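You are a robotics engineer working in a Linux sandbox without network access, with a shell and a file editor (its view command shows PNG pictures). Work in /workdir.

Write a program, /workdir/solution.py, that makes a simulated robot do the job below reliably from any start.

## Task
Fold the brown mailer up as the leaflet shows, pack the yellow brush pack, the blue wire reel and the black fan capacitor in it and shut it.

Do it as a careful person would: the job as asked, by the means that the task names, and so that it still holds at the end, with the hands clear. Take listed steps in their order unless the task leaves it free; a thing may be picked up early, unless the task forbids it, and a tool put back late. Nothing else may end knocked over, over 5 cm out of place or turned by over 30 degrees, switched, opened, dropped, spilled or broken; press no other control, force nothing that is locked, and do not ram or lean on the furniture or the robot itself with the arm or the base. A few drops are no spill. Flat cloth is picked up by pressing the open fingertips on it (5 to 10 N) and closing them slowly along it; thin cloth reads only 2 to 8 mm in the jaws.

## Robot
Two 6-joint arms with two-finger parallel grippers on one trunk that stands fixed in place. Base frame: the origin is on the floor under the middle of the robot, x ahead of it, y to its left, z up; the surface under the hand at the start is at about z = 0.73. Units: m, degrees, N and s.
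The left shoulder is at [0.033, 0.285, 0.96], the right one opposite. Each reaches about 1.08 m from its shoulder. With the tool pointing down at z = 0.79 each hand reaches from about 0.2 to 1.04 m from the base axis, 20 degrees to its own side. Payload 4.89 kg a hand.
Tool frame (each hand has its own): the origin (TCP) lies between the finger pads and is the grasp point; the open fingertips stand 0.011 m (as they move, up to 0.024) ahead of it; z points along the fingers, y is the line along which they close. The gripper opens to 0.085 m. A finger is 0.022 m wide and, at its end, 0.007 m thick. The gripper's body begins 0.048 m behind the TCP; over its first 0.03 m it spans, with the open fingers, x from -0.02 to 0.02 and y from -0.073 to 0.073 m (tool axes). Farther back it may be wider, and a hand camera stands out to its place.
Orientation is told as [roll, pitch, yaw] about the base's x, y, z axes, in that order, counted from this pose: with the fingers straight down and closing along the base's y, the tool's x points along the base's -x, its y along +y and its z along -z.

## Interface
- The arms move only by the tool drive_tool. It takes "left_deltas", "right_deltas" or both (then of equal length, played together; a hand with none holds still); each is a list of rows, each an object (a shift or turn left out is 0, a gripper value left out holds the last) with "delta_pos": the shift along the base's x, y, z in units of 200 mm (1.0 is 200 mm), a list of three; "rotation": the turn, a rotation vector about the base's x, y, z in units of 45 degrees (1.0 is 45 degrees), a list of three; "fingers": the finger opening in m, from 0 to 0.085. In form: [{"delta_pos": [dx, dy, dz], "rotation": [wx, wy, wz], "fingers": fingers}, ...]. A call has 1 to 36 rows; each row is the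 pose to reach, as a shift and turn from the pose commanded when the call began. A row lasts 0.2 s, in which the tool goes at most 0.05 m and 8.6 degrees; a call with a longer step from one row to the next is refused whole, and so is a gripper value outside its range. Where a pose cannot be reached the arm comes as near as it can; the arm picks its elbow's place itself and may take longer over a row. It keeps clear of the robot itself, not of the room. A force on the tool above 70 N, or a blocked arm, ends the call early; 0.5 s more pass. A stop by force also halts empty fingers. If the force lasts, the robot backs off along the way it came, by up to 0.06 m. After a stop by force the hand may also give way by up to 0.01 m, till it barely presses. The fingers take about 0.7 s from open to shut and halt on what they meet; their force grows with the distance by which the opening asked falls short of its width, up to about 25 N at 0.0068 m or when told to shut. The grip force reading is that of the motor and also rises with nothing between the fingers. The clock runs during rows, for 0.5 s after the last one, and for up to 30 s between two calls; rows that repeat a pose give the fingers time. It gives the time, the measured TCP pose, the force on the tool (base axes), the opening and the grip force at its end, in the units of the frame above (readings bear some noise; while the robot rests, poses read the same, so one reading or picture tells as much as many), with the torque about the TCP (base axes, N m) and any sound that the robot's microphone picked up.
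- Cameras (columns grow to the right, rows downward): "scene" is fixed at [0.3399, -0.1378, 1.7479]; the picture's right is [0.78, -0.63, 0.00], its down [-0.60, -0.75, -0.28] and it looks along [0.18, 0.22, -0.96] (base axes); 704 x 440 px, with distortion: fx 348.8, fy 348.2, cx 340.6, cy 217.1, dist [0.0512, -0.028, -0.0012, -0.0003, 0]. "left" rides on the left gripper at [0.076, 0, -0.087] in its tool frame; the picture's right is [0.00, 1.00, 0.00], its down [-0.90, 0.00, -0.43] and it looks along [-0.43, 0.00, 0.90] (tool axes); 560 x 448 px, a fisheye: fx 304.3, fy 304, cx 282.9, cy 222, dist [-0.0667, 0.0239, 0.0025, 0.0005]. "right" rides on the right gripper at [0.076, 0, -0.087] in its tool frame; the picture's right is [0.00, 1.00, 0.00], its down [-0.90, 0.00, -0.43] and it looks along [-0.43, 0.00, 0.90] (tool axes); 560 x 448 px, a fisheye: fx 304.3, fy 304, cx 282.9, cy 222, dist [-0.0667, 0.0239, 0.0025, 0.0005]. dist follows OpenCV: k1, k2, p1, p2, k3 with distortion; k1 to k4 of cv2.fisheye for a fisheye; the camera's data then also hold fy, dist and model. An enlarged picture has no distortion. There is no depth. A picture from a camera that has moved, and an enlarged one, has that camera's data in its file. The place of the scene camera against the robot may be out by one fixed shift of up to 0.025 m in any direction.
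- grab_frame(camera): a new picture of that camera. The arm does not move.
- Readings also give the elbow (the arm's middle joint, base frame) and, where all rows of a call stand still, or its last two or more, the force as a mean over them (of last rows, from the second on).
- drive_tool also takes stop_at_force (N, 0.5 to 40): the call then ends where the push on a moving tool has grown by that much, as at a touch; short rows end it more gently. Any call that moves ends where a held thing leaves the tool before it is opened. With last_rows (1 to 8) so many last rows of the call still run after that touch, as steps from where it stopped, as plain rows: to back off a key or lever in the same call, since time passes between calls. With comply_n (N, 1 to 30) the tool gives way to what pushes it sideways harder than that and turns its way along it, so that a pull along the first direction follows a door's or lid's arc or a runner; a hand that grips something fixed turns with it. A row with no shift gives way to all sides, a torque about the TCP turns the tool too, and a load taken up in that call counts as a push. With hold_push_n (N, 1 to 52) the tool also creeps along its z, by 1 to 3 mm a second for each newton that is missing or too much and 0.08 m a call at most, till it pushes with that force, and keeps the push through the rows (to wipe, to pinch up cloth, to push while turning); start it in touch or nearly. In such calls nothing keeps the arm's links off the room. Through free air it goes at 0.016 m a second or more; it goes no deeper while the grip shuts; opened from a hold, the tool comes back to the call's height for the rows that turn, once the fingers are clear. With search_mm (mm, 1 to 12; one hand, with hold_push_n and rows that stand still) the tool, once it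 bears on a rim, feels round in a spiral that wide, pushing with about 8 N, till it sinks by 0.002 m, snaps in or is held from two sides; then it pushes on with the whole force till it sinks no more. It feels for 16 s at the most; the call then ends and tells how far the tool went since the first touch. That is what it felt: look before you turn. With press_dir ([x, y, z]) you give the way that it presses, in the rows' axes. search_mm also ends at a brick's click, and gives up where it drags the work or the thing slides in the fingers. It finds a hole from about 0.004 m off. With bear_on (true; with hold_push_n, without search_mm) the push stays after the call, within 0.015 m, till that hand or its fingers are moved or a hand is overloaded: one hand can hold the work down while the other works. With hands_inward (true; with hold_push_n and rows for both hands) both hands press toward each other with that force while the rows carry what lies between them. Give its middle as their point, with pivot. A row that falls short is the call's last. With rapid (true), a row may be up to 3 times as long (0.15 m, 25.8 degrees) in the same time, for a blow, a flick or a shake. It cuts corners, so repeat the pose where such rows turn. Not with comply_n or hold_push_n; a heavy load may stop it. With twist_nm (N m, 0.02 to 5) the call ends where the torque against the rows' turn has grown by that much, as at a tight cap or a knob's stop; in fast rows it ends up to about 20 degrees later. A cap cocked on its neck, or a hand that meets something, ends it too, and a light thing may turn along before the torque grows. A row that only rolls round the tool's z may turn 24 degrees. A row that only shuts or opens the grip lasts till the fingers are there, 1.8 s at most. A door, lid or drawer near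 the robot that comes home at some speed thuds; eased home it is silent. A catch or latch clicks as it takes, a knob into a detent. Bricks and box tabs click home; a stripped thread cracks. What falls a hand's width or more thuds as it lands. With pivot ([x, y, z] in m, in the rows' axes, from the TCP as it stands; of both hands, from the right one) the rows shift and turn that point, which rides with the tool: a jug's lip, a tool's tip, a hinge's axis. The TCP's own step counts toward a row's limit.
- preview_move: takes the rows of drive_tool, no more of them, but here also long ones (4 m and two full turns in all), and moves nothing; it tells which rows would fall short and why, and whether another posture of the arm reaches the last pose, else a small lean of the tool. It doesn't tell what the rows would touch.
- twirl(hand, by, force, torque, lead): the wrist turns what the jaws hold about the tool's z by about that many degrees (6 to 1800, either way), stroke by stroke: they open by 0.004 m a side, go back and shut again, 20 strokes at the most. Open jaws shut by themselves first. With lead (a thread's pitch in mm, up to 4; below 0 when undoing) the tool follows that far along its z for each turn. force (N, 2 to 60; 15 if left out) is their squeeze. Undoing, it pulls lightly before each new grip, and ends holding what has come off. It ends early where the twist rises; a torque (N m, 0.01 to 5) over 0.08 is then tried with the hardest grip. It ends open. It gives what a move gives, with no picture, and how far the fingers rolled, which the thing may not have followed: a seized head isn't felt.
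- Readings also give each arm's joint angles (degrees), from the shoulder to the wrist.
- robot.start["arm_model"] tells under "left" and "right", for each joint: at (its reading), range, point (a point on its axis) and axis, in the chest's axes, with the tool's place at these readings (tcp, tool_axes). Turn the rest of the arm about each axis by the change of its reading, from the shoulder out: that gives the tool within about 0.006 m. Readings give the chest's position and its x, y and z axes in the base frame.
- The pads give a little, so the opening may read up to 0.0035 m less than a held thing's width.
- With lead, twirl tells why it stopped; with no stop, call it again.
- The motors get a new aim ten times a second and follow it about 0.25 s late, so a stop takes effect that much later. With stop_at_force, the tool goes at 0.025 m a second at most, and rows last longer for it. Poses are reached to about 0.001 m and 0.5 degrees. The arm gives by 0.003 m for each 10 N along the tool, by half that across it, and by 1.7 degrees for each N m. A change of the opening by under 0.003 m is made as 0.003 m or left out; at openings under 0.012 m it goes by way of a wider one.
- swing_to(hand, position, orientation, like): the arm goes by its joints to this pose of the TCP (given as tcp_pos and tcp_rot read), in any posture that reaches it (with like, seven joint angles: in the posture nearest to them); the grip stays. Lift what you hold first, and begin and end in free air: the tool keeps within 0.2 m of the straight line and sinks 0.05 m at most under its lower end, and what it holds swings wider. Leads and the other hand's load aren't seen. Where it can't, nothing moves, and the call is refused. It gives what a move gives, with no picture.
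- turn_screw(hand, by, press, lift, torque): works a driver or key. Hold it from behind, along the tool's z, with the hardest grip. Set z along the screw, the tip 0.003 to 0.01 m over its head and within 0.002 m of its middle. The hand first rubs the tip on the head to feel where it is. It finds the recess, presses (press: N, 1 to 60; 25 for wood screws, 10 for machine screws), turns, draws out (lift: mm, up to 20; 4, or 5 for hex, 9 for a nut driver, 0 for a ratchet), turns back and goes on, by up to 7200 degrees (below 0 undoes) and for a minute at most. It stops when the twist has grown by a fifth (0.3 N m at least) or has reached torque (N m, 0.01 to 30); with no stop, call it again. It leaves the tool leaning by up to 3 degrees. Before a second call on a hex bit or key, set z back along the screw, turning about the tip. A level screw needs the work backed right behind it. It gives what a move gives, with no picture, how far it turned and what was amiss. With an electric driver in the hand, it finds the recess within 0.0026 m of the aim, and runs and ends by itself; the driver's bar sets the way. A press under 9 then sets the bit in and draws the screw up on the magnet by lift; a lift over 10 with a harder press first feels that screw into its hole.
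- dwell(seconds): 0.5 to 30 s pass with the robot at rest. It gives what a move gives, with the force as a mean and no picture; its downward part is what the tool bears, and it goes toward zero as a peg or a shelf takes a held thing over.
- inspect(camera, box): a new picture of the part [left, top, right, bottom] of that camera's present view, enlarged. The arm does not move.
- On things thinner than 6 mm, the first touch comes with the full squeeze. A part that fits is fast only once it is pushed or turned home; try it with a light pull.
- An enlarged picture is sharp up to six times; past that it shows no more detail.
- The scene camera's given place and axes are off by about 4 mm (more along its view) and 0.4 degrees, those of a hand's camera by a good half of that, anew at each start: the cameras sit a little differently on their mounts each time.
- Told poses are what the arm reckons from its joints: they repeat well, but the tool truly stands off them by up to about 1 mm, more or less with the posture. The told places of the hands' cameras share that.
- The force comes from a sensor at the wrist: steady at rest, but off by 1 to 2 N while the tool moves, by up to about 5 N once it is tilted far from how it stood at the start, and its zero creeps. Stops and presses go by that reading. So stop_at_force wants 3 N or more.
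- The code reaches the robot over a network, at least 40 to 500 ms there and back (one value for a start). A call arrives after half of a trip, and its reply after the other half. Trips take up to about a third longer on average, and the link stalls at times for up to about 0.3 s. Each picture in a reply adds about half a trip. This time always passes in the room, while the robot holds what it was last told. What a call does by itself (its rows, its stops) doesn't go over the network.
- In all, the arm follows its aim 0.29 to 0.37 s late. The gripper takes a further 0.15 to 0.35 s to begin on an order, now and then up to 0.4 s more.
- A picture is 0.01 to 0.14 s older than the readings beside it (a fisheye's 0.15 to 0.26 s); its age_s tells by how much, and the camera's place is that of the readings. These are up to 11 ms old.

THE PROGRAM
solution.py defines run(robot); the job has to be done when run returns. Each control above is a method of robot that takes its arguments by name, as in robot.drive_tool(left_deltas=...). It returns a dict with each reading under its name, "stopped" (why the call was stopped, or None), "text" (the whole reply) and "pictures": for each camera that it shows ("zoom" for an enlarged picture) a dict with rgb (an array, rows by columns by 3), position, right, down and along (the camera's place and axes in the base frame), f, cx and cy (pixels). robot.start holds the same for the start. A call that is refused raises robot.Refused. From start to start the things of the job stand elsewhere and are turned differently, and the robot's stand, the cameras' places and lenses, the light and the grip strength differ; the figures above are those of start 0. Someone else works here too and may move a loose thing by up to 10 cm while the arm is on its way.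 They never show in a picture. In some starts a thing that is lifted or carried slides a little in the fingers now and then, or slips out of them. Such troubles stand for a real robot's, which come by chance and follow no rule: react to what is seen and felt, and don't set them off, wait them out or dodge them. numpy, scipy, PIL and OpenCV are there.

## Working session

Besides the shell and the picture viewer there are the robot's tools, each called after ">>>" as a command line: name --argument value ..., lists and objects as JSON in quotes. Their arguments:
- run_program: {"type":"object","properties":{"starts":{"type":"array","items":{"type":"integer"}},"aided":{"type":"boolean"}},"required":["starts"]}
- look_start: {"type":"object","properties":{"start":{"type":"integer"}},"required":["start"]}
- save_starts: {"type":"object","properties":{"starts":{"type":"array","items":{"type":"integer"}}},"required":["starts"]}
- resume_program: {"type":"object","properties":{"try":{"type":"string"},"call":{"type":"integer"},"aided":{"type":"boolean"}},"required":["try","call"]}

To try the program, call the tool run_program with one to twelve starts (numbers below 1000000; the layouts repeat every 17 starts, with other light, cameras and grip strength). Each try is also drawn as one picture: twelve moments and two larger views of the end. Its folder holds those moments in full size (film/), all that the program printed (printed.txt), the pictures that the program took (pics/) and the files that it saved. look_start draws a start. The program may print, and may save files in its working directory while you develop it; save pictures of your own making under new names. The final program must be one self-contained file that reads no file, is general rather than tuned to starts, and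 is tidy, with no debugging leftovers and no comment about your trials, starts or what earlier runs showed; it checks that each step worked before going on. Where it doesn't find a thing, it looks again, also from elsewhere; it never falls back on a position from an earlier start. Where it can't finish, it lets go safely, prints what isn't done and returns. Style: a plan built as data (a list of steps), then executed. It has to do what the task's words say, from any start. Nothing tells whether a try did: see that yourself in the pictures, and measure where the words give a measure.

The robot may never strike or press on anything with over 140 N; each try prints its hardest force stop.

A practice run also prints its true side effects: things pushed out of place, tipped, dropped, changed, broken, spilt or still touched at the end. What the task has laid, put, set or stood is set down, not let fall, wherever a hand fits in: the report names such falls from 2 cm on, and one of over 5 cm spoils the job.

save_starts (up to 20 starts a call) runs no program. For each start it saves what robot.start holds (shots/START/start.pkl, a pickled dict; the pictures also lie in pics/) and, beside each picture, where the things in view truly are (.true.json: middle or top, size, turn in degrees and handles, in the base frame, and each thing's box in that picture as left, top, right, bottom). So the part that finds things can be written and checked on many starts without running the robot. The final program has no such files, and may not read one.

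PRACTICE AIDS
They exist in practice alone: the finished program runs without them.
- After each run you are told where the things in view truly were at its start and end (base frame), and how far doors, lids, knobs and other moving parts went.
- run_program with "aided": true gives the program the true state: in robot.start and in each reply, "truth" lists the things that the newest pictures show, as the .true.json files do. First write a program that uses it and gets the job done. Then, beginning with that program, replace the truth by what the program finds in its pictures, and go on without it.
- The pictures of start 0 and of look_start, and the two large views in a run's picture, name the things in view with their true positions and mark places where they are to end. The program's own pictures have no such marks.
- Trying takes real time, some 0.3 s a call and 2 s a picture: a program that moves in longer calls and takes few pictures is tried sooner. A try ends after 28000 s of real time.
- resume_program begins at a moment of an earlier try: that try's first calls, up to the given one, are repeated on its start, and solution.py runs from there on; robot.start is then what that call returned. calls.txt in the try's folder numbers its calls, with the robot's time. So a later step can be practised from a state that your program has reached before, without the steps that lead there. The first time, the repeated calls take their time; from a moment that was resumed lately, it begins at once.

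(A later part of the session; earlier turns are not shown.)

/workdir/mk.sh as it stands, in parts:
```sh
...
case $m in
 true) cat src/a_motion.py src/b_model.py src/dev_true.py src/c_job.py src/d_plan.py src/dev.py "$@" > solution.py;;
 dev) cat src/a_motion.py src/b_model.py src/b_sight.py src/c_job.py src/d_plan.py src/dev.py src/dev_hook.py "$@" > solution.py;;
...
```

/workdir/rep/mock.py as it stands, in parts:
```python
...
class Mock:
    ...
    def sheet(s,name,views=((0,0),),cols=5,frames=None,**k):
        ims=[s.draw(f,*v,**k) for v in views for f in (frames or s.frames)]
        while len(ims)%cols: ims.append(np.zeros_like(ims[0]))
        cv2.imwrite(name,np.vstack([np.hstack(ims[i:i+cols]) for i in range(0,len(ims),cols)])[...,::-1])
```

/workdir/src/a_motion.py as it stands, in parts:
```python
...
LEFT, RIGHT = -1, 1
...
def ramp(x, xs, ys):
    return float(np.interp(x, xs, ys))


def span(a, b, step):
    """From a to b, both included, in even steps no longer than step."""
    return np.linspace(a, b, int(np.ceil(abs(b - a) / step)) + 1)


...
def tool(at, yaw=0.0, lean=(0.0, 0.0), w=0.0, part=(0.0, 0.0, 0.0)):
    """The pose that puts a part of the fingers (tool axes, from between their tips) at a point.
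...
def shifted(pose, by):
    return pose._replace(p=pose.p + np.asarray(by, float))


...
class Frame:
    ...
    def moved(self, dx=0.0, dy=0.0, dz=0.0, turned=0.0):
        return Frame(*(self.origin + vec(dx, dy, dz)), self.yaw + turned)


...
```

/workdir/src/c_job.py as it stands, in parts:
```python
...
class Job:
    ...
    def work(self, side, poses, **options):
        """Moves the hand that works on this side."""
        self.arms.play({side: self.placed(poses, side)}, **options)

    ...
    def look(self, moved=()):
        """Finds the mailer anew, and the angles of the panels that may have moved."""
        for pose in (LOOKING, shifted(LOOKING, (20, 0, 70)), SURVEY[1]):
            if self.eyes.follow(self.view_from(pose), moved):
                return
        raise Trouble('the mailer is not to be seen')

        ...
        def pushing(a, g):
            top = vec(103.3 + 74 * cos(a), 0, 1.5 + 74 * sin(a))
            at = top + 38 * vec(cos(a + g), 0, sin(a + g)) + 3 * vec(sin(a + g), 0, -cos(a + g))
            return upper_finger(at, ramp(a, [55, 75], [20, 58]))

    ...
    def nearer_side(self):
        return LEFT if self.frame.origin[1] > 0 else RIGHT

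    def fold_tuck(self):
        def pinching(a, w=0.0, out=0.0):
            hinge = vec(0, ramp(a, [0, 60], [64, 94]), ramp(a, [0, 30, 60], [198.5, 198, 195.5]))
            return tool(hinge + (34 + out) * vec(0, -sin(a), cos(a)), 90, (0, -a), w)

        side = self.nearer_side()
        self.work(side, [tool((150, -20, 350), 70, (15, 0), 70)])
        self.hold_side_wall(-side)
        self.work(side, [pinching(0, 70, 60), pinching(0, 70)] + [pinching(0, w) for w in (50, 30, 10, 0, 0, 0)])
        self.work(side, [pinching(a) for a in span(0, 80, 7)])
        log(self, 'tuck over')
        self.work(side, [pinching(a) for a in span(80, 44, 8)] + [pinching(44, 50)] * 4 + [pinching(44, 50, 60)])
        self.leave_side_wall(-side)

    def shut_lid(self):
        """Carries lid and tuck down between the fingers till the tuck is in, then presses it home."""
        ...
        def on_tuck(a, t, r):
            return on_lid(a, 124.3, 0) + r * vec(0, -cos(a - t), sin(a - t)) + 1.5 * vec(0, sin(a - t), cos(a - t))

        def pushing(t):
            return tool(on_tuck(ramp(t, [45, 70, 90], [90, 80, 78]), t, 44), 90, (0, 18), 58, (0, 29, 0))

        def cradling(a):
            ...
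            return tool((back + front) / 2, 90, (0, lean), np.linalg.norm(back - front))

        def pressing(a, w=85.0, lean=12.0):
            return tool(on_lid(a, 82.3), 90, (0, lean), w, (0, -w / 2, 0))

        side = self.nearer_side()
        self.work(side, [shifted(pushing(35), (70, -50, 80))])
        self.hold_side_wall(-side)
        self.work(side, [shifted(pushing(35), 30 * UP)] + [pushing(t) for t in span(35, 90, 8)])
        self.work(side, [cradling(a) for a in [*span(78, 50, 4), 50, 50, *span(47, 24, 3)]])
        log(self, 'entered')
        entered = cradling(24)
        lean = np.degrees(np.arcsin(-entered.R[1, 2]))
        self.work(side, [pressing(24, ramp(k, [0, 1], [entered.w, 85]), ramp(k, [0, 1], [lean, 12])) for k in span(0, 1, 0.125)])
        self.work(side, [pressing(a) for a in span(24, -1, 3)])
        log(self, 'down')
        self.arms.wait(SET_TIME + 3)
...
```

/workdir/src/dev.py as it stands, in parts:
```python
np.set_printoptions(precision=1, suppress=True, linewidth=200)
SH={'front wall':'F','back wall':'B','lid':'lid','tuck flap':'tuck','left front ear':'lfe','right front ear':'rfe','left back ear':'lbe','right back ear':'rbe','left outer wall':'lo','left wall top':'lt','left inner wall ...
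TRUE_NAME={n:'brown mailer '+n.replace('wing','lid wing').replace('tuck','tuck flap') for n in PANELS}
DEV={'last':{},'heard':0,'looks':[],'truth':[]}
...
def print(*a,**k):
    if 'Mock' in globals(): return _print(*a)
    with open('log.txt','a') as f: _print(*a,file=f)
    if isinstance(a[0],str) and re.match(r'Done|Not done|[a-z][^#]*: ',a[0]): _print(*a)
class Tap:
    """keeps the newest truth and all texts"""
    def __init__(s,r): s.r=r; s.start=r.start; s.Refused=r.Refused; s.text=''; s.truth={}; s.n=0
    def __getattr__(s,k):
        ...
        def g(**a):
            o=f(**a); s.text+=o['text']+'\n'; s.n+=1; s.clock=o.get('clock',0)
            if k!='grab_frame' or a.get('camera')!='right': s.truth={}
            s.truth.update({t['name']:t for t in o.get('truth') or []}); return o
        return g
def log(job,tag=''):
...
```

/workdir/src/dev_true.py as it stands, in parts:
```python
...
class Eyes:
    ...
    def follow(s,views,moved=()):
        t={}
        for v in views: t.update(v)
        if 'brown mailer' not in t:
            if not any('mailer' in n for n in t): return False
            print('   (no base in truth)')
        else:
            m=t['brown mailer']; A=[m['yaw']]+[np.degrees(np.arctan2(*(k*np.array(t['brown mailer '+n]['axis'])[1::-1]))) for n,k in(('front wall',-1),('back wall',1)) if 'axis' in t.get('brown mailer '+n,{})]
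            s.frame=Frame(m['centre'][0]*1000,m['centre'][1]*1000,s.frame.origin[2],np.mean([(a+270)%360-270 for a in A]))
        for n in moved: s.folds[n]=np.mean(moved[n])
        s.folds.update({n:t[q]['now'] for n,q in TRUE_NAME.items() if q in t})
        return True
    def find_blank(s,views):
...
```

```bash
cd /workdir && cut -c1-200 runs/028_start4/printed.txt | tail -32; cat rep/full.py rep/h.py; cat rep/t6.py; tail -22 /tmp/full.txt | cut -c1-220
```

```text
    ! stopped in row 10 (right hand): the held thing left the tool; the commanded pose is now the measured one
273 done: lfe=90 rfe=90 lbe=91 rbe=90 lo=40 lt=1 ro=90 rt=71 ri=109 F~83 B~90 | 427 51 732 -91.0 t0 L[-1. -2.2 12.7] R[-0.7 -0.4 -0.3]
277 let go: F=83 B=91 lid=2 tuck=1 rfe=90 rbe=90 li=1 ro=90 rt=71 ri=109 | 427 51 731 -91.0 t0 L[1.8 0.2 -0.3] R[-0.2 -0.8 0.2]
283 seat 8 tip[97.3 -9.5 77. ] w0.0: F=84 B=84 lid=2 tuck=1 rfe=90 rbe=90 li=1 ro=90 rt=72 ri=107 | 427 51 731 -91.0 t0 L[2.1 0. -0.2] R[0.5 -2.1 7.2]
286 seat 16 tip[96.8 -9.7 76.1] w0.0: F=84 B=84 lid=2 tuck=1 rfe=90 rbe=90 li=1 ro=90 rt=80 ri=100 | 427 51 731 -91.0 t0 L[1.6 -0.1 0.1] R[0.5 -1.7 16.6]
288 seat 26 tip[96.4 -9.8 75.2] w0.0: F=88 B=88 lid=2 tuck=1 rfe=90 rbe=90 li=1 ro=90 rt=90 ri=90 | 427 51 731 -91.0 t0 L[1.9 0.1 0.1] R[-0.8 -4. 24.3]
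    ! heard: click, clickclock: 288.0 / heard: click, click
_finger_force: 0.0
left_joint angles: [-24.9, -18.8, 0.0, 133.2, 100.4, 63.3, -29.1]
left_elbow: [-0.0611, 0.3561, 1.362]
right_tcp_pos: [0.4156, -0.0454, 0.8294]
right_tcp_rot: [0.3, -0.2, -0.6]
right_contact_force: [-4.0, 0.9, 24.3]
right_wrist_torque: [-0.13, 0.03, -0.01]
right_gripper_width: 0.0
right_finger_force: 34.5
right_joint angles: [31.3, 18.7, 0.0, 119.4, 138.4, 89.8, 31.9]
right_elbow: [0.173, -0.3429, 1.3629]
right joints allow a turn about the tool's z of: [140.0, -200.0]
chest position: [-0.0004, 0.0, 0.96]
chest axes: [[1.0, 0.0, 0.0004], [0.0, 1.0, 0.0], [-0.0004, 0.0, 1.0]] ['stopped', 'text', 'clock', 'left_tcp_pos', 'left_tcp_rot', 'left_contact_force', 'left_wrist_torque', 'left_gripper_width', 'le
289 lifted: F=88 B=88 lid=2 tuck=1 rfe=90 rbe=90 li=1 ro=90 rt=90 ri=90 | 427 51 731 -91.0 t0 L[1.7 -0.2 -0.1] R[-0.7 -0.4 0.2]
296 pushed: lfe=90 rfe=90 lbe=90 rbe=90 lo=90 lt=70 li=11 ro=90 rt=92 ri=89 F~88 B~86 | 427 51 731 -91.0 t0 L[1.9 1. 1.6] R[2.6 -4.9 22.9]
301 roll150: lfe=90 rfe=90 lbe=90 rbe=90 lo=90 lt=99 li=46 ro=90 rt=94 ri=87 F~88 B~86 | 427 51 731 -91.0 t0 L[1.3 1. 3.8] R[-0.8 -4. 24.7]
    ! stopped in row 13 (left hand): the held thing left the tool; the commanded pose is now the measured one
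306 squeezed tip[-99.9   0.6  12.4] w9.2: lfe=90 rfe=90 lbe=90 rbe=90 lo=90 lt=72 li=108 ro=90 rt=94 ri=86 F~88 B~86 | 427 51 731 -91.0 t0 L[1.6 3.2 4.8] R[-0.3 -3.5 24.8]
309 done: lfe=90 rfe=90 rbe=90 lo=90 lt=80 li=100 ro=90 rt=94 ri=86 F~88 B~85 | 427 51 731 -91.0 t0 L[-0.  0.2 0.5] R[-0.3 -2.6 24.5]
317 seat 8 tip[-97.8  -9.6  76.1] w0.0: F=89 B=89 lid=3 lfe=90 lbe=90 lo=90 lt=81 li=99 rt=93 | 426 47 731 -91.0 t0 L[0.1 -1.2 9. ] R[-0.3 -0.5 -0.3]
    ! heard: click, clickclock: 315.9 / heard: click, click
320 seat 16 tip[-97.5  -9.9  75.8] w0.0: F=89 B=89 lid=3 lfe=90 lbe=90 lo=90 lt=81 li=98 rt=93 | 426 47 731 -91.0 t0 L[0.6 -2. 17.4] R[-0.2 -0.4 -0.2]
321 seat 26 tip[-97.3  -9.9  75.3] w0.0: F=89 B=89 lid=3 lfe=90 lbe=90 lo=90 lt=87 li=92 rt=93 | 426 47 731 -91.0 t0 L[0.8 -3.3 23.8] R[-0.2 -0.4 -0.2]
322 free: lid=3 tuck=1 lfe=90 rfe=90 rbe=90 lt=87 ro=90 rt=93 ri=86 F~89 B~89 | 425 50 731 -91.0 t0 L[0.4 1.3 -0.2] R[-0.3 -0.6 0.2]
from h import *
import pickle
r=Mock(c=(0.56,0.05),yaw=-70,mu=0.8,xe=0.449,items={'yellow brush pack':((.60,-.26),(.04,.07,.016),-130),'blue wire reel':((.72,-.26),(.052,.052,.017),0),'black fan capacitor':((.66,.37),(.038,.055,.017),106)})
_r=r.report
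r.report=lambda:'; '.join(x for x in ('; '+_r().replace(' | ','; | ')).split('; ') if re.search(r'palm|body|wrist|sidebox|camera|bracket|link|coupler|follower|gap|table',x))
try: run(r)
finally: pickle.dump((r.poses,r.marks),open('/tmp/poses.pkl','wb'))
import sys,time; sys.path.insert(0,'/workdir/rep')
from mock import Mock
import numpy as np
for f in ('a_motion','b_model','dev_true','c_job','d_plan','dev'): exec(compile(open(f'/workdir/src/{f}.py').read(),f,'exec'))
from h import *
def trial(a0,draw=False):
    FO={'front wall':139,'back wall':138,'left front ear':154,'right front ear':154,'left back ear':154,'right back ear':154,'left outer wall':90}
    AN={'front wall':86,'back wall':86,'left front ear':90,'right front ear':90,'left back ear':90,'right back ear':90,'left outer wall':a0}
    for k in('outer wall','wall top','inner wall'): AN[f'right {k}']=90; FO[f'right {k}']=95
    r=Mock(c=(0.53,0.0),yaw=-90,folds=FO,angles=AN,mu=0.8); r.th0[r.names.index('left outer wall')]=a0+3
    J=Job(r); log(J,'job'); J.clicked={RIGHT}; J.look(); DEV['last'].clear()
    _r=r.report; r.report=lambda:'; '.join(x for x in _r().split('; ') if 'l inner wall' in x and re.search('pad|foll|link|coup',x))
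    r.rec=2 if draw else 0; J.squeeze_wall=lambda s:1/0
    try: J.roll_inner_wall(LEFT)
    except ZeroDivisionError: pass
    if draw: r.sheet('/workdir/m1.png',views=((0,0),),cols=8,size=200,span=0.3,at=(0,0.18,0.1),frames=r.frames[-24:])
if __name__=='__main__':
    for a in (30,36,42,48,56): print(a); trial(a)
390 #200 wing over: lid=-2 rw=150 | 574 51 -90 L[-2 0 32] 
       | gap 100
402 #206 FOLD THE RIGHT WING: lid=0 rw=89 | 574 52 -90  
       | gap 100
418 #215 wing over: lid=-2 lw=151 | 574 53 -90 R[2 0 32] 
       | gap 100
430 #221 FOLD THE LEFT WING: lid=0 lw=89 | 574 52 -90  
       | gap 100
445 #230 tuck over: lid=-5 tuck=90 | 574 52 -90 L[0 -2 2] R[2 0 32] 
       | gap 100
452 #235 FOLD THE TUCK: lid=0 tuck=49 | 574 51 -90  
       | gap 99
shut the lid: a move did not reach its end (overload)
466 #244 TROUBLE: lid=27 tuck=85 | 575 52 -91 L[0 -2 5] R[1 0 32] 
       | gap 100
489 #259 entered: lid=71 tuck=102 | 576 52 -91 L[0 -2 2] R[1 0 32] 
       | gap 90
494 #261 down: B=87 lid=94 tuck=85 | 576 52 -91 R[2 0 32] 
       | gap 0
508 #267 SHUT THE LID:  | 576 51 -91  
       | gap 76
Done.
```

```bash
cd /workdir && cat rep/t8.py; sed -n 1,200p rep/mock.py | cut -c1-260
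```

```text
from h import *
import pickle
FO={'front wall':139,'back wall':138,'left front ear':154,'right front ear':154,'left back ear':154,'right back ear':154}
AN={'front wall':89,'back wall':89,'left front ear':90,'right front ear':90,'left back ear':90,'right back ear':90}
for s_ in('left','right'):
    for k in('outer wall','wall top','inner wall'): AN[f'{s_} {k}']=90; FO[f'{s_} {k}']=95
r,J=setup(c=(0.425,0.05),yaw=-91,folds=FO,angles=AN,mu=0.8,xe=0.347,items={'yellow brush pack':((.509,-.268),(.04,.07,.016),-179),'blue wire reel':((.604,-.215),(.052,.052,.017),0),'black fan capacitor':((.59,.395),(.038,.055,.017),106)})
for k in list(SH):
    if SH[k] in('lfe','rfe','lbe','rbe','lo','lt','li','ro','rt','ri'): del SH[k]
J.both([tool((140,-30,180),0,(0,0),0)],[tool((-160,-30,190),0,(0,0),0)])
_r=r.report
r.report=lambda:'; '.join(x for x in _r().split('; ') if not re.search(r'ear /|/ . (front|back) ear|back wall / . wall top|^base / (yellow|blue|black)',x))
r.report(); log(J,'start')
try:
    J.park(RIGHT); J.slide_box(LEFT,Frame(500,50,729.4,-90)); J.park(LEFT)
    J.pack(PACK,RIGHT); items(J); J.pack(REEL,RIGHT); items(J); J.park(RIGHT); J.pack(CAPACITOR,LEFT); items(J)
    J.hold_side_wall(LEFT); J.wing(RIGHT); J.hold_side_wall(RIGHT); J.leave_side_wall(LEFT); J.wing(LEFT)
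    J.hold_side_wall(LEFT); J.leave_side_wall(RIGHT); J.tuck(RIGHT); J.shut_lid(RIGHT)
    J.leave_side_wall(LEFT); log(J,'end'); items(J)
except Trouble as e: print(e); log(J,'fail')
pickle.dump((r.poses,r.marks),open('/tmp/poses.pkl','wb'))
"""My own replica of the mailer and the two hands, with a mock of the robot's interface."""
import numpy as np, mujoco, pickle, cv2
from scipy.spatial import ConvexHull
from scipy.spatial.transform import Rotation as Rot
R0=np.diag([-1.,1,-1]); TZ=0.7294
def rect(a,b,c,d): return [(a,c),(b,c),(b,d),(a,d)]
def mir(p,su=1,sv=1): return [(su*u,sv*v) for u,v in p]
EAR=[(100.8,135.2),(135,132.6),(160.2,119),(160.2,71),(156.5,67.4),(100.8,67.4)]
WING=[(93.3,140),(104,142),(114,146),(126,155),(140,169),(156.3,192),(156.3,233),(93.3,255)]
TUCK=[(87.8,261.4),(87.8,308),(85,318.5),(77.3,326.2),(66.8,329)]; TUCK=TUCK+mir(TUCK,-1)[::-1]
P={'base':(None,None,None,rect(-103,103,-64,64),0),
 'front wall':('base',(0,-64),(-1,0),rect(-100.8,100.8,-137.1,-64),200),
 'back wall':('base',(0,64),(1,0),rect(-100.8,100.8,64,137.1),200),
 'lid':('back wall',(0,137.1),(1,0),rect(-93.3,93.3,137.1,261.4),186),
 'tuck flap':('lid',(0,261.4),(1,0),TUCK,175)}
for n,s in(('left',-1),('right',1)):
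    P[n+' front ear']=('front wall',(s*99.8,0),(0,-s),mir(EAR,s,-1),68)
    P[n+' back ear']=('back wall',(s*99.8,0),(0,-s),mir(EAR,s),68)
    P[n+' outer wall']=('base',(s*103.3,0),(0,-s),mir(rect(103.3,176.4,-65.5,65.5),s),131)
    P[n+' wall top']=(n+' outer wall',(s*176.4,0),(0,-s),mir(rect(177.3,183,-61.7,61.7),s),123)
    P[n+' inner wall']=(n+' wall top',(s*183,0),(0,-s),mir(rect(183,253.3,-59.5,59.5),s),123)
    P[n+' lid wing']=('lid',(s*92.2,0),(0,-s),mir(WING,s),115)
def tip_ahead(w): return 0.011+np.sqrt(0.057**2-(0.0375-(0.0853-w)/2)**2)-0.043
def xml(items,mu,xe):
    meshes=[]
    def mesh(n,V): meshes.append(f'<mesh name="{n}" vertex="{" ".join("%.5f"%x for x in np.ravel(V)/1000)}"/>'); return f'type="mesh" mesh="{n}"'
    def panel(n):
        par,piv,ax,out,L=P[n]; k=n.replace(' ','_')
        V=[(u,v,z) for u,v in out for z in(-1.5,1.5)]
        if len(out)==4 or n=='tuck flap':
            a=np.array(V); g=f'type="box" pos="{" ".join(map(str,(a.max(0)+a.min(0))/2000))}" size="{" ".join(map(str,np.ptp(a,axis=0)/2000))}"'
        else: g=mesh(k,V)
        j='<freejoint name="base"/>' if par is None else f'<joint name="{n}" pos="{piv[0]/1000} {piv[1]/1000} 0" axis="{ax[0]} {ax[1]} 0" range="-120 {125 if ("top" in n or "inner" in n) else 178}" armature="2e-5" damping="0.004" frictionloss="0.01" stiffness=
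        return f'<body name="{n}">{j}<geom name="{n}" {g} density="170" friction="0.4" contype="1" conaffinity="7"/>'+''.join(panel(c) for c in P if P[c][0]==n)+'</body>'
    def hand(h,ct):
        A=f'contype="{ct}" conaffinity="{9}" priority="1" mass="0.01"'
        s=f'<body name="{h}c" gravcomp="1"><freejoint name="{h}c"/><inertial pos="0 0 0" mass="1e4" diaginertia="1e3 1e3 1e3"/><body name="{h}" gravcomp="1"><inertial pos="0 0 0" mass="1" diaginertia=".01 .01 .01"/>'
        for i,k in enumerate((3000,1700,3200)): s+=f'<joint name="{h}s{i}" type="slide" axis="{" ".join(map(str,np.eye(3)[i]))}" stiffness="{k}" damping="120"/>'
        for i in range(3): s+=f'<joint name="{h}r{i}" axis="{" ".join(map(str,np.eye(3)[i]))}" stiffness="34" damping="1.5"/>'
        s+=f'<geom name="{h} palm" {mesh(h+"palm",[(x*a,y*b,z) for a,b,z in((15,14,-50),(20,38,-62),(30,38,-100)) for x in(-1,1) for y in(-1,1)])} {A} friction="0.6"/>'
        s+=f'<geom name="{h} body" type="cylinder" pos="0 0 -0.17" size="0.04 0.07" {A} friction="0.6"/><geom name="{h} wrist" type="capsule" pos="0 0 -0.245" size="0.045 0.02" {A} friction="0.6"/>'
        s+=f'<geom name="{h} sidebox" type="box" pos="-0.04 0 -0.104" size="0.012 0.016 0.019" {A} friction="0.6"/><geom name="{h} camera" type="box" pos="0.08 0 -0.1" size="0.015 0.018 0.018" {A} friction="0.6"/><geom name="{h} bracket" type="box" pos="0.05 0
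        for f,g in(('A',1),('B',-1)):
            s+=f'<body name="{h}{f}" gravcomp="1"><inertial pos="0 0 0" mass="0.1" diaginertia="1e-4 1e-4 1e-4"/><joint name="{h}{f}y" type="slide" axis="0 {g} 0" damping="20"/><joint name="{h}{f}z" type="slide" axis="0 0 1" damping="20"/>'
            s+=f'<geom name="{h} pad{f}" type="box" pos="0 {g*0.003} -0.01875" size="0.0095 0.003 0.01875" {A} friction="{mu}"/><geom name="{h} padw{f}" type="box" pos="0 {g*0.003} -0.02" size="0.011 0.0029 0.0175" {A} friction="{mu}"/>'
            s+=f'<geom name="{h} follower{f}" {mesh(h+"fol"+f,[(x,g*y,z) for x in(-7.5,7.5) for y,z in((6,-6),(12.5,-8),(30,-45),(28,-54),(6,-52))])} {A} friction="{mu}"/>'
            s+=f'<body name="{h}{f}l" pos="0 {g*0.0075} -0.0445" gravcomp="1"><inertial pos="0 0 0" mass="0.01" diaginertia="1e-4 1e-4 1e-4"/><joint name="{h}{f}l" axis="{-g} 0 0" damping="0.5" armature="0.002"/><geom name="{h} link{f}" type="box" pos="0 0 -0.
            s+=f'<body name="{h}{f}o" pos="0 {g*0.0255} -0.051" gravcomp="1"><inertial pos="0 0 0" mass="0.01" diaginertia="1e-4 1e-4 1e-4"/><joint name="{h}{f}o" axis="{-g} 0 0" damping="0.5" armature="0.002"/><geom name="{h} coupler{f}" type="box" pos="0 0 -
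        return s+'</body></body>'
    body=panel('base')+hand('left',2)+hand('right',4)
    for n,(p,sz,yaw) in items.items():
        g=f'type="cylinder" size="{sz[0]/2} {sz[2]/2}"' if 'reel' in n else f'type="box" size="{sz[0]/2} {sz[1]/2} {sz[2]/2}"'
        body+=f'<body name="{n}" pos="{p[0]} {p[1]} {TZ+sz[2]/2}" euler="0 0 {yaw}"><freejoint/><geom name="{n}" {g} mass="0.035" friction="0.4" contype="1" conaffinity="7"/></body>'
    act=''.join(f'<position name="{h}{f}y" joint="{h}{f}y" kp="7000" forcerange="-25 25"/><position name="{h}{f}z" joint="{h}{f}z" kp="30000"/><position name="{h}{f}l" joint="{h}{f}l" kp="50"/><position name="{h}{f}o" joint="{h}{f}o" kp="50"/>' for h in('left'
    eq=''.join(f'<joint joint1="{h}Ay" joint2="{h}By" solref="0.004 1" solimp="0.99 0.999 0.001"/>' for h in('left','right'))
    ex=''.join(f'<exclude body1="{n} outer wall" body2="{n} inner wall"/>' for n in('left','right'))
    return f'''<mujoco><option timestep="0.001" integrator="implicitfast" cone="elliptic" impratio="30" noslip_iterations="3"/><default><geom solref="0.004 1" solimp="0.98 0.999 0.0005"/></default><asset>{"".join(meshes)}</asset>
<worldbody><geom name="table" type="box" pos="{xe+0.4} 0 {TZ-0.02}" size="0.4 0.8 0.02" friction="0.38" contype="8" conaffinity="7"/>{body}</worldbody><actuator>{act}</actuator><equality>{eq}</equality><contact>{ex}</contact></mujoco>'''
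class Refused(Exception): pass
class Mock:
    Refused=Refused
    def __init__(s,c=(0.53,0.0),yaw=-90,items={},mu=0.65,angles={},folds={},xe=0.445):
        s.m=m=mujoco.MjModel.from_xml_string(xml(items,mu,xe)); s.d=d=mujoco.MjData(m); s.items=items; s.xe=xe*1000
        d.qpos[:3]=[c[0],c[1],TZ+0.0015]; d.qpos[3:7]=[np.cos(np.radians(yaw/2)),0,0,np.sin(np.radians(yaw/2))]
        s.names=[n for n in P if n!='base']; J=[m.joint(n) for n in s.names]
        s.ji=np.array([j.id for j in J]); s.qi=np.array([j.qposadr[0] for j in J]); s.vi=np.array([j.dofadr[0] for j in J])
        s.L=np.array([P[n][4] for n in s.names])/1000; s.th0=np.zeros(16); s.big=np.full(16,15.); s.creep=np.zeros(16); s.latched={'left':False,'right':False}
        for n,a in folds.items():
            i=s.names.index(n); s.big[i]=a; s.creep[i]=1; s.th0[i]=0.6*(a-15)+min(10,a/9)-8.5*min(1,(a-15)/40); d.qpos[s.qi[i]]=np.radians(angles.get(n,s.th0[i]+8))
        for n,a in angles.items(): d.qpos[s.qi[s.names.index(n)]]=np.radians(a)
        s.H=('left','right'); s.cmd={'left':(np.array([0.5,0.25,1.0]),R0),'right':(np.array([0.5,-0.25,1.0]),R0)}
        s.w={h:0.085 for h in s.H}; s.wnow=dict(s.w); s.cq={h:m.joint(h+'c').qposadr[0] for h in s.H}; s.cv={h:m.joint(h+'c').dofadr[0] for h in s.H}
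        s.sq={h:m.joint(h+'s0').qposadr[0] for h in s.H}; s.ai={h:m.actuator(h+'Ay').id for h in s.H}; s.fq={h:m.joint(h+'Ay').qposadr[0] for h in s.H}
        s.gn=[m.geom(i).name for i in range(m.ngeom)]; s.touch={}; s.frames=[]; s.calls=0; s.minhh=1; s.poses=[]; s.marks=[]; s.sound=None
        for h in s.H:
            for f in 'AB': d.joint(h+f+'y').qpos=0.0425; d.joint(h+f+'z').qpos=0.011
        s.hg={h:[i for i,n in enumerate(s.gn) if n.startswith(h+' ') and n not in P] for h in s.H}
        s.play(s.cmd,s.cmd,0.5); s.start=s.reply()
    def crease(s,dt):
        th=np.degrees(s.d.qpos[s.qi]); s.big=np.maximum(s.big,np.abs(th)); x=np.minimum(1,(s.big-15)/40)
        e0=15+0.4*(s.big-15)+8.5*x; held=np.abs(th-s.th0)>e0-np.minimum(10,s.big/9)*s.creep-3
        s.creep=np.where(held,s.creep+(1-s.creep)*dt/2.5,s.creep)*np.exp(-np.maximum(0,th-getattr(s,'thp',th))*held/15); s.thp=th
        e=e0-np.minimum(10,s.big/9)*s.creep*x; s.th0=np.clip(s.th0,th-e,th+e)
        k=s.L*(1.5-0.55*x)/np.radians(e0); s.m.jnt_stiffness[s.ji]=k; s.m.qpos_spring[s.qi]=np.radians(s.th0); s.m.dof_frictionloss[s.vi]=k*np.radians(1+7.5*x)
        for n in s.H:
            I=[s.names.index(n+q) for q in(' outer wall',' wall top',' inner wall')]
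            if not s.latched[n] and abs(th[I[0]]-90)<5 and th[I].sum()>267: s.latched[n]=True; s.sound='click'
            if s.latched[n]: s.m.qpos_spring[s.qi[I]]=np.pi/2; s.m.jnt_stiffness[s.ji[I]]=6
    def force(s,h): return s.R(h)@(s.d.qpos[s.sq[h]:s.sq[h]+3]*np.array([3000,1700,3200]))
    def R(s,h): return s.d.body(h).xmat.reshape(3,3).copy()
    def play(s,A,B,T,stop=None):
        d=s.d; n=max(1,int(round(T/0.02))); r={h:Rot.from_matrix(A[h][1].T@B[h][1]).as_rotvec() for h in s.H}
        Q={h:(Rot.from_matrix(A[h][1])*Rot.from_rotvec(np.outer(np.arange(n+1)/n,r[h]))).as_quat()[:,[3,0,1,2]] for h in s.H}
        for k in range(n):
            for h in s.H:
                q,v=s.cq[h],s.cv[h]; d.qpos[q:q+3]=A[h][0]+(B[h][0]-A[h][0])*k/n; d.qpos[q+3:q+7]=Q[h][k]
                d.qvel[v:v+3]=(B[h][0]-A[h][0])/(n*0.02); d.qvel[v+3:v+6]=r[h]/(n*0.02)
                s.wnow[h]+=np.clip(s.w[h]-s.wnow[h],-0.0024,0.0024); w=float(np.clip(2*d.qpos[s.fq[h]],0,0.0853)); a=np.arcsin((w/2-0.005)/0.057)
                c=[s.wnow[h]/2-(0.002 if s.wnow[h]<1e-4 and w>0.001 else 0),tip_ahead(w),a,0.78*(a+0.087)-0.66+0.75*w/0.085*0.0+0.0]
                c[3]=np.arctan2(w/2+0.0255-(0.056+0.006*w/0.085),0.045); i=s.ai[h]; d.ctrl[i:i+8]=c+c
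            s.crease(0.02); mujoco.mj_step(s.m,d,20)
            if k%2==0:
                f=np.zeros(6)
                for i in range(d.ncon):
                    a,b=s.gn[d.contact.geom1[i]],s.gn[d.contact.geom2[i]]
                    if 'table' in(a,b) and (a in P or b in P or a in s.items or b in s.items): continue
                    mujoco.mj_contactForce(s.m,d,i,f)
                    if f[0]>0.3: key=' / '.join(sorted((a,b))); s.touch[key]=max(s.touch.get(key,0),f[0])
            if stop:
                why=stop()
                if why: return why,{h:(A[h][0]+(B[h][0]-A[h][0])*(k+1)/n,Rot.from_quat(Q[h][k+1][[1,2,3,0]]).as_matrix()) for h in s.H}
        return None,B
    def gap(s):
        return min(mujoco.mj_geomDistance(s.m,s.d,a,b,0.1,None) for a in s.hg['left'] for b in s.hg['right'])
    def drive_tool(s,left_deltas=None,right_deltas=None,stop_at_force=None,**kw):
        assert not kw,kw
        rows={'left':left_deltas,'right':right_deltas}; N=len(left_deltas or right_deltas); assert 1<=N<=36
        c0=dict(s.cmd); F0={h:s.force(h) for h in s.H}; why=None; s.sound=None
        for i in range(N):
            B=dict(s.cmd); T=0.2; mv={}
            for h in s.H:
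                if rows[h]:
                    r=rows[h][i]; B[h]=(c0[h][0]+0.2*np.array(r.get('delta_pos',[0,0,0])),Rot.from_rotvec(np.radians(45)*np.array(r.get('rotation',[0,0,0]))).as_matrix()@c0[h][1])
                    dp=B[h][0]-s.cmd[h][0]; dist=np.linalg.norm(dp); ang=np.degrees(Rot.from_matrix(B[h][1]@s.cmd[h][1].T).magnitude())
                    if dist>0.05 or ang>8.6: raise Refused(f'step {dist} {ang}')
                    if 'fingers' in r:
                        assert 0<=r['fingers']<=0.085
                        if dist<1e-6 and ang<1e-3 and abs(r['fingers']-s.w[h])>1e-3: T=max(T,0.3+abs(r['fingers']-s.wnow[h])/0.12)
                        s.w[h]=r['fingers']
                    if dist>1e-6: mv[h]=dp/dist
                    if stop_at_force: T=max(T,dist/0.025)
            def stop():
                for h in s.H:
                    if np.linalg.norm(s.force(h))>70: return 'overload'
                    if stop_at_force and h in mv and -(s.force(h)-F0[h])@mv[h]>stop_at_force: return 'touch'
            why,s.cmd=s.play(s.cmd,B,T,stop); s.poses.append(dict(s.cmd))
            if np.linalg.norm(s.cmd['left'][0]-s.cmd['right'][0])<0.35: s.minhh=min(s.minhh,s.gap())
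            if getattr(s,'rec',0) and len(s.poses)%s.rec==0: s.snap()
            if why: break
        s.play(s.cmd,s.cmd,0.5)
        if why: s.cmd={h:(s.d.body(h).xpos.copy(),s.R(h)) for h in s.H}
        return s.reply(why)
    def dwell(s,seconds): s.play(s.cmd,s.cmd,seconds); return s.reply()
    def grab_frame(s,camera): r=s.reply(); r['pictures']={camera:{'rgb':np.zeros((4,4,3),np.uint8)}}; return r
    def reply(s,why=None):
        s.calls+=1; d=s.d; r={'stopped':why,'text':'','clock':d.time}
        if s.sound: r['text']='sound: click'
        for h in s.H:
            r[h+'_tcp_pos']=d.body(h).xpos.copy().tolist(); r[h+'_tcp_rot']=Rot.from_matrix(s.R(h)@R0).as_euler('xyz',degrees=True).tolist()
            r[h+'_contact_force']=s.force(h).tolist(); r[h+'_gripper_width']=2*d.qpos[s.fq[h]]; r[h+'_finger_force']=abs(d.actuator_force[s.ai[h]])
        def thing(n,b):
            Rm=d.body(b).xmat.reshape(3,3); return {'name':n,'centre':d.body(b).xpos.copy().tolist(),'yaw':round(float(np.degrees(np.arctan2(Rm[1,0],Rm[0,0]))),1),'tilt':round(float(np.degrees(np.arccos(min(1,Rm[2,2])))))}
        r['truth']=[thing('brown mailer','base')]+[{'name':'brown mailer '+n,'now':float(np.degrees(d.qpos[q]))} for n,q in zip(s.names,s.qi)]+[thing(n,n) for n in s.items]
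        return r
    def report(s):
        out='; '.join(f'{k} {v:.0f}' for k,v in s.touch.items()).replace('left ','l ').replace('right ','r ')+f' | gap {s.minhh*1000:.0f}'; s.touch={}; s.minhh=1; return out
    def hulls(s):
        if not hasattr(s,'_h'):
            s._h=[]; m=s.m
            for g in range(1,m.ngeom):
                t,z=m.geom_type[g],m.geom_size[g]
                if t==6: V=np.array([(a,b,c) for a in(-1,1) for b in(-1,1) for c in(-1,1)])*z
                elif t==7: k=m.geom_dataid[g]; V=m.mesh_vert[m.mesh_vertadr[k]:m.mesh_vertadr[k]+m.mesh_vertnum[k]].astype(float)
                else: V=np.array([(z[0]*np.cos(a),z[0]*np.sin(a),c*(z[1]+(z[0] if t==3 else 0))) for a in np.arange(12)*np.pi/6 for c in(-1,1)])
                H=ConvexHull(V); s._h.append((g,V,H.simplices,H.equations[:,:3]))
        return s._h
    def snap(s): s.frames.append((s.d.time,s.d.geom_xpos.copy(),s.d.geom_xmat.copy(),s.d.qpos[:3].copy()))
    def draw(s,fr,az,el,at=(0,0,0.07),size=300,span=0.42):
        t,X,Mx,c=fr; a,e=np.radians([az,el]); f=np.array([np.cos(a)*np.cos(e),np.sin(a)*np.cos(e),-np.sin(e)]); r=np.array([np.sin(a),-np.cos(a),0]); dn=np.cross(f,r)
        C=np.stack([r,dn,f]); im=np.full((size,size,3),245,np.uint8); Z=np.full((size,size),9.); yy,xx=np.mgrid[:size,:size]
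        for g,V,S,Nn in s.hulls():
            Rm=Mx[g].reshape(3,3); W=(V@Rm.T+X[g]-c-at)@C.T; q=W[:,:2]*size/span+size/2; n=Nn@Rm.T@C.T; nm=s.gn[g]
            col=np.array((215,165,95) if nm in P else (230,230,40) if nm in s.items else (90,200,90) if 'pad' in nm else (110,130,220) if nm.startswith('left') else (220,110,110))
            for tri,nn in zip(S,n):
                if nn[2]>-1e-3: continue
                mk=np.zeros((size,size),np.uint8); cv2.fillConvexPoly(mk,np.round(q[tri]*16).astype(np.int32),1,shift=4); I=np.nonzero(mk)
                z=np.clip(W[tri[0],2]-((I[1]-q[tri[0],0])*nn[0]+(I[0]-q[tri[0],1])*nn[1])*span/size/nn[2],W[tri,2].min(),W[tri,2].max()); ok=z<Z[I]
                Z[I[0][ok],I[1][ok]]=z[ok]; im[I[0][ok],I[1][ok]]=col*(0.55+0.45*abs(nn@[0.45,0.6,0.66]))
        E=(np.abs(np.diff(Z,axis=0,prepend=9))>0.006)|(np.abs(np.diff(Z,axis=1,prepend=9))>0.006); im[E]//=2
        cv2.putText(im,f'{t:.1f}',(2,12),0,0.4,(0,0,0)); return im
    def sheet(s,name,views=((0,0),),cols=5,frames=None,**k):
        ims=[s.draw(f,*v,**k) for v in views for f in (frames or s.frames)]
        while len(ims)%cols: ims.append(np.zeros_like(ims[0]))
        cv2.imwrite(name,np.vstack([np.hstack(ims[i:i+cols]) for i in range(0,len(ims),cols)])[...,::-1])
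```

```bash
cd /workdir && cat > rep/t10.py <<'EOF'
from h import *
def boxed(c=(0.574,0.05),wing=92,tuck=49,mu=0.8,lid=0):
    FO={'front wall':139,'back wall':138,'left front ear':154,'right front ear':154,'left back ear':154,'right back ear':154,'left lid wing':152,'right lid wing':152,'tuck flap':90}
    AN={'front wall':89,'back wall':89,'left front ear':90,'right front ear':90,'left back ear':90,'right back ear':90,'left lid wing':wing,'right lid wing':wing,'tuck flap':tuck,'lid':lid}
    for s_ in('left','right'):
        for k in('outer wall','wall top','inner wall'): AN[f'{s_} {k}']=90; FO[f'{s_} {k}']=95
    r=Mock(c=c,yaw=-90,folds=FO,angles=AN,mu=mu)
    for n,a in(('left lid wing',wing),('right lid wing',wing),('tuck flap',tuck)): r.th0[r.names.index(n)]=a-4
    J=Job(r); log(J,'job'); J.clicked={RIGHT,LEFT}; J.look(); DEV['last'].clear()
    _r=r.report
    r.report=lambda:'; '.join(x for x in _r().split('; ') if not re.search(r'ear /|/ . (front|back) ear|back wall / . wall top|^base / (yellow|blue|black)',x))
    return r,J
if __name__=='__main__':
    r,J=boxed(); r.rec=2
    try: J.shut_lid()
    except Trouble as e: print(e); log(J,'fail')
    r.sheet('/workdir/m1.png',views=((90,0),),cols=8,size=200,span=0.42,at=(0,0,0.17),frames=r.frames[-24:])
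EOF
cd rep && python3 t10.py | cut -c1-400
```

```text
21 #13 entered: F=85 B=89 lid=67 tuck=106 lfe=90 rfe=90 lbe=90 rbe=90 lo=90 lt=90 li=90 ro=90 rt=90 ri=90 lw=92 rw=92 | 576 51 -91 L[-1 -2 2] R[0 0 32] 
       r padA / r wall top 18; l padB / tuck flap 5; l padA / tuck flap 26; l padA / lid 6
26 #15 down: lid=91 tuck=88 | 575 51 -91 R[0 0 32] 
       l padA / lid 4; l padB / tuck flap 3; r padA / r wall top 16; front wall / tuck flap 2
```

```bash
cd /workdir/rep && cat > t11.py <<'EOF'
from t10 import *
r,J=boxed(wing=89)
n0=[]
_w=J.work
def w(side,poses,**k):
    n0.append(len(r.frames)); r.rec=1; _w(side,poses,**k); log(J,'w%d'%len(n0))
J.work=w
try: J.shut_lid()
except Trouble as e: print(e); log(J,'fail')
print(n0)
r.sheet('/workdir/m1.png',views=((90,0),),cols=8,size=200,span=0.32,at=(0,0,0.2),frames=r.frames[n0[2]+3:][:32])
EOF
python3 t11.py | cut -c1-300
```

```text
5 #4 w1: F=85 B=85 tuck=49 lfe=90 rfe=90 lbe=90 rbe=90 lo=90 lt=90 li=90 ro=90 rt=90 ri=90 lw=89 rw=89 | 574 50 -90  
       
8 #5 w2:  | 574 50 -90  
       
16 #12 w3: lid=21 tuck=61 | 574 50 -90 L[0 -17 63] R[1 0 32] 
       r padA / r wall top 17; l padB / tuck flap 1; l padA / tuck flap 25 | gap 100
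21 #13 w4: B=89 lid=67 tuck=107 | 575 51 -91 L[-1 -2 2] R[0 -1 32] 
       l padA / tuck flap 47; l padB / tuck flap 5; r padA / r wall top 18; l padA / lid 7
21 #13 entered:  | 575 51 -91 L[-1 -2 2] R[0 -1 32] 
        | gap 1000
23 #14 w5: tuck=98 | 575 51 -91 L[0 2 3] R[1 0 32] 
       l padA / lid 4; l padB / tuck flap 4; r padA / r wall top 16; front wall / tuck flap 2
26 #15 w6: lid=91 tuck=89 | 575 51 -91 R[0 -1 32] 
       front wall / tuck flap 2; l padA / lid 4; r padA / r wall top 16
26 #15 down:  | 575 51 -91 R[0 -1 32] 
        | gap 1000
35 #17 w7:  | 575 51 -91 R[1 -1 32] 
       front wall / tuck flap 1; l padA / lid 1; r padA / r wall top 17 | gap 0
37 #18 w8:  | 575 49 -91  
       front wall / tuck flap 1; r padA / r wall top 12
[0, 7, 35, 47, 68, 78, 90, 97]
```

View /workdir/m1.png

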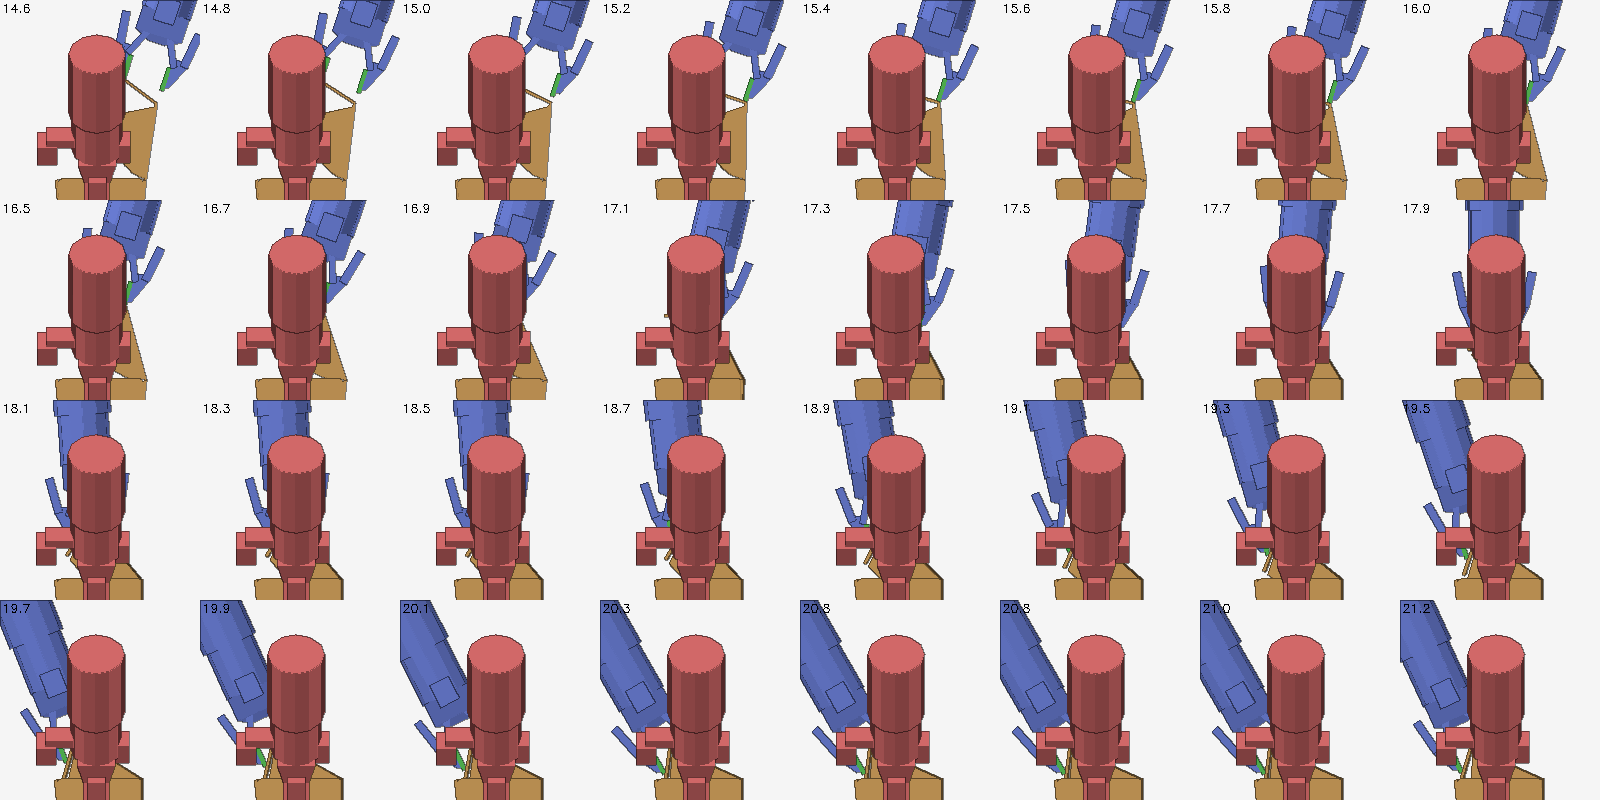

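```bash
cd /workdir && python3 - <<'EOF'
import re
p='src/c_job.py'; s=open(p).read()
s=s.replace("""            return tool(on_tuck(ramp(t, [45, 70, 90], [90, 80, 78]), t, 44), 90, (0, 18), 58, (0, 29, 0))
""","""            w = ramp(t, [55, 80], [80, 56])
            return tool(on_tuck(ramp(t, [45, 70, 90], [upright, 80, 78]), t, 44), 90, (0, 18), w, (0, w / 2, 0))
""")
s=s.replace("""        side = self.nearer_side()
        self.work(side, [shifted(pushing(35), (70, -50, 80))])
""","""        side = self.nearer_side()
        upright = 180 - self.eyes.folds['back wall'] - self.eyes.folds['lid']
        self.work(side, [shifted(pushing(35), (70, -50, 80))])
""")
s=s.replace("[pushing(t) for t in span(35, 90, 8)])","[pushing(t) for t in [*span(35, 90, 5), 90]])")
open(p,'w').write(s)
p='src/dev_true.py'; s=open(p).read()
s=s.replace("""        for n in moved: s.folds[n]=np.mean(moved[n])
""","""        for n in moved: s.folds[n]=np.mean(moved[n])
        t={**getattr(s.robot,'ever',{}),**t}
""")
open(p,'w').write(s)
p='src/dev.py'; s=open(p).read()
s=s.replace("s.truth={}; s.n=0","s.truth={}; s.ever={}; s.n=0").replace("for t in o.get('truth') or []}); return o","for t in o.get('truth') or []}); s.ever.update(s.truth); return o")
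open(p,'w').write(s)
EOF
cd rep; cat > t12.py <<'EOF'
from t10 import *
for kw in (dict(wing=89),dict(wing=95,tuck=40),dict(wing=92,tuck=60,lid=4),dict(wing=92,tuck=45,lid=-4,mu=1.1)):
    print(kw); r,J=boxed(**kw)
    try: J.shut_lid()
    except Trouble as e: print(e); log(J,'fail')
EOF
python3 t12.py | cut -c1-250
```

```text
{'wing': 89}
22 #13 entered: F=85 B=89 lid=66 tuck=108 lfe=90 rfe=90 lbe=90 rbe=90 lo=90 lt=90 li=90 ro=90 rt=90 ri=90 lw=89 rw=89 | 574 50 -90 L[0 -2 3] R[1 0 32] 
       r padA / r wall top 17; l padB / tuck flap 3; l padA / lid 4 | gap 90
27 #15 down: B=91 lid=90 tuck=89 | 574 50 -90 R[1 0 32] 
       l padA / lid 4; l padB / tuck flap 2; r padA / r wall top 16; front wall / tuck flap 2
{'wing': 95, 'tuck': 40}
22 #13 entered: F=85 B=85 lid=72 tuck=100 lfe=90 rfe=90 lbe=90 rbe=90 lo=90 lt=90 li=90 ro=90 rt=90 ri=90 lw=92 rw=92 | 574 50 -90 L[0 -3 2] R[1 0 32] 
       r padA / r wall top 17; l padB / tuck flap 3
27 #15 down: B=88 lid=93 tuck=86 | 574 50 -90 R[1 0 32] 
       l padB / tuck flap 2; r padA / r wall top 16; front wall / tuck flap 2; l padA / lid 3 | gap 0
{'wing': 92, 'tuck': 60, 'lid': 4}
22 #13 entered: F=85 B=89 lid=66 tuck=109 lfe=90 rfe=90 lbe=90 rbe=90 lo=90 lt=90 li=90 ro=90 rt=90 ri=90 lw=92 rw=92 | 574 50 -90 L[0 -2 3] R[1 0 32] 
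       r padA / r wall top 17; l padB / tuck flap 2; l padA / lid 5 | gap 90
27 #15 down: B=91 lid=90 tuck=89 | 574 50 -90 R[1 0 32] 
       l padA / lid 3; l padB / tuck flap 2; r padA / r wall top 16; front wall / tuck flap 2
{'wing': 92, 'tuck': 45, 'lid': -4, 'mu': 1.1}
22 #13 entered: F=85 B=89 lid=66 tuck=108 lfe=90 rfe=90 lbe=90 rbe=90 lo=90 lt=90 li=90 ro=90 rt=90 ri=90 lw=92 rw=92 | 574 50 -90 L[0 -2 2] R[1 -1 32] 
       r padA / r wall top 17; l padB / tuck flap 3; l padA / lid 5 | gap 0
27 #15 down: lid=91 tuck=88 | 574 50 -90 R[1 -1 32] 
       l padA / lid 4; l padB / tuck flap 2; r padA / r wall top 16; front wall / tuck flap 2
```

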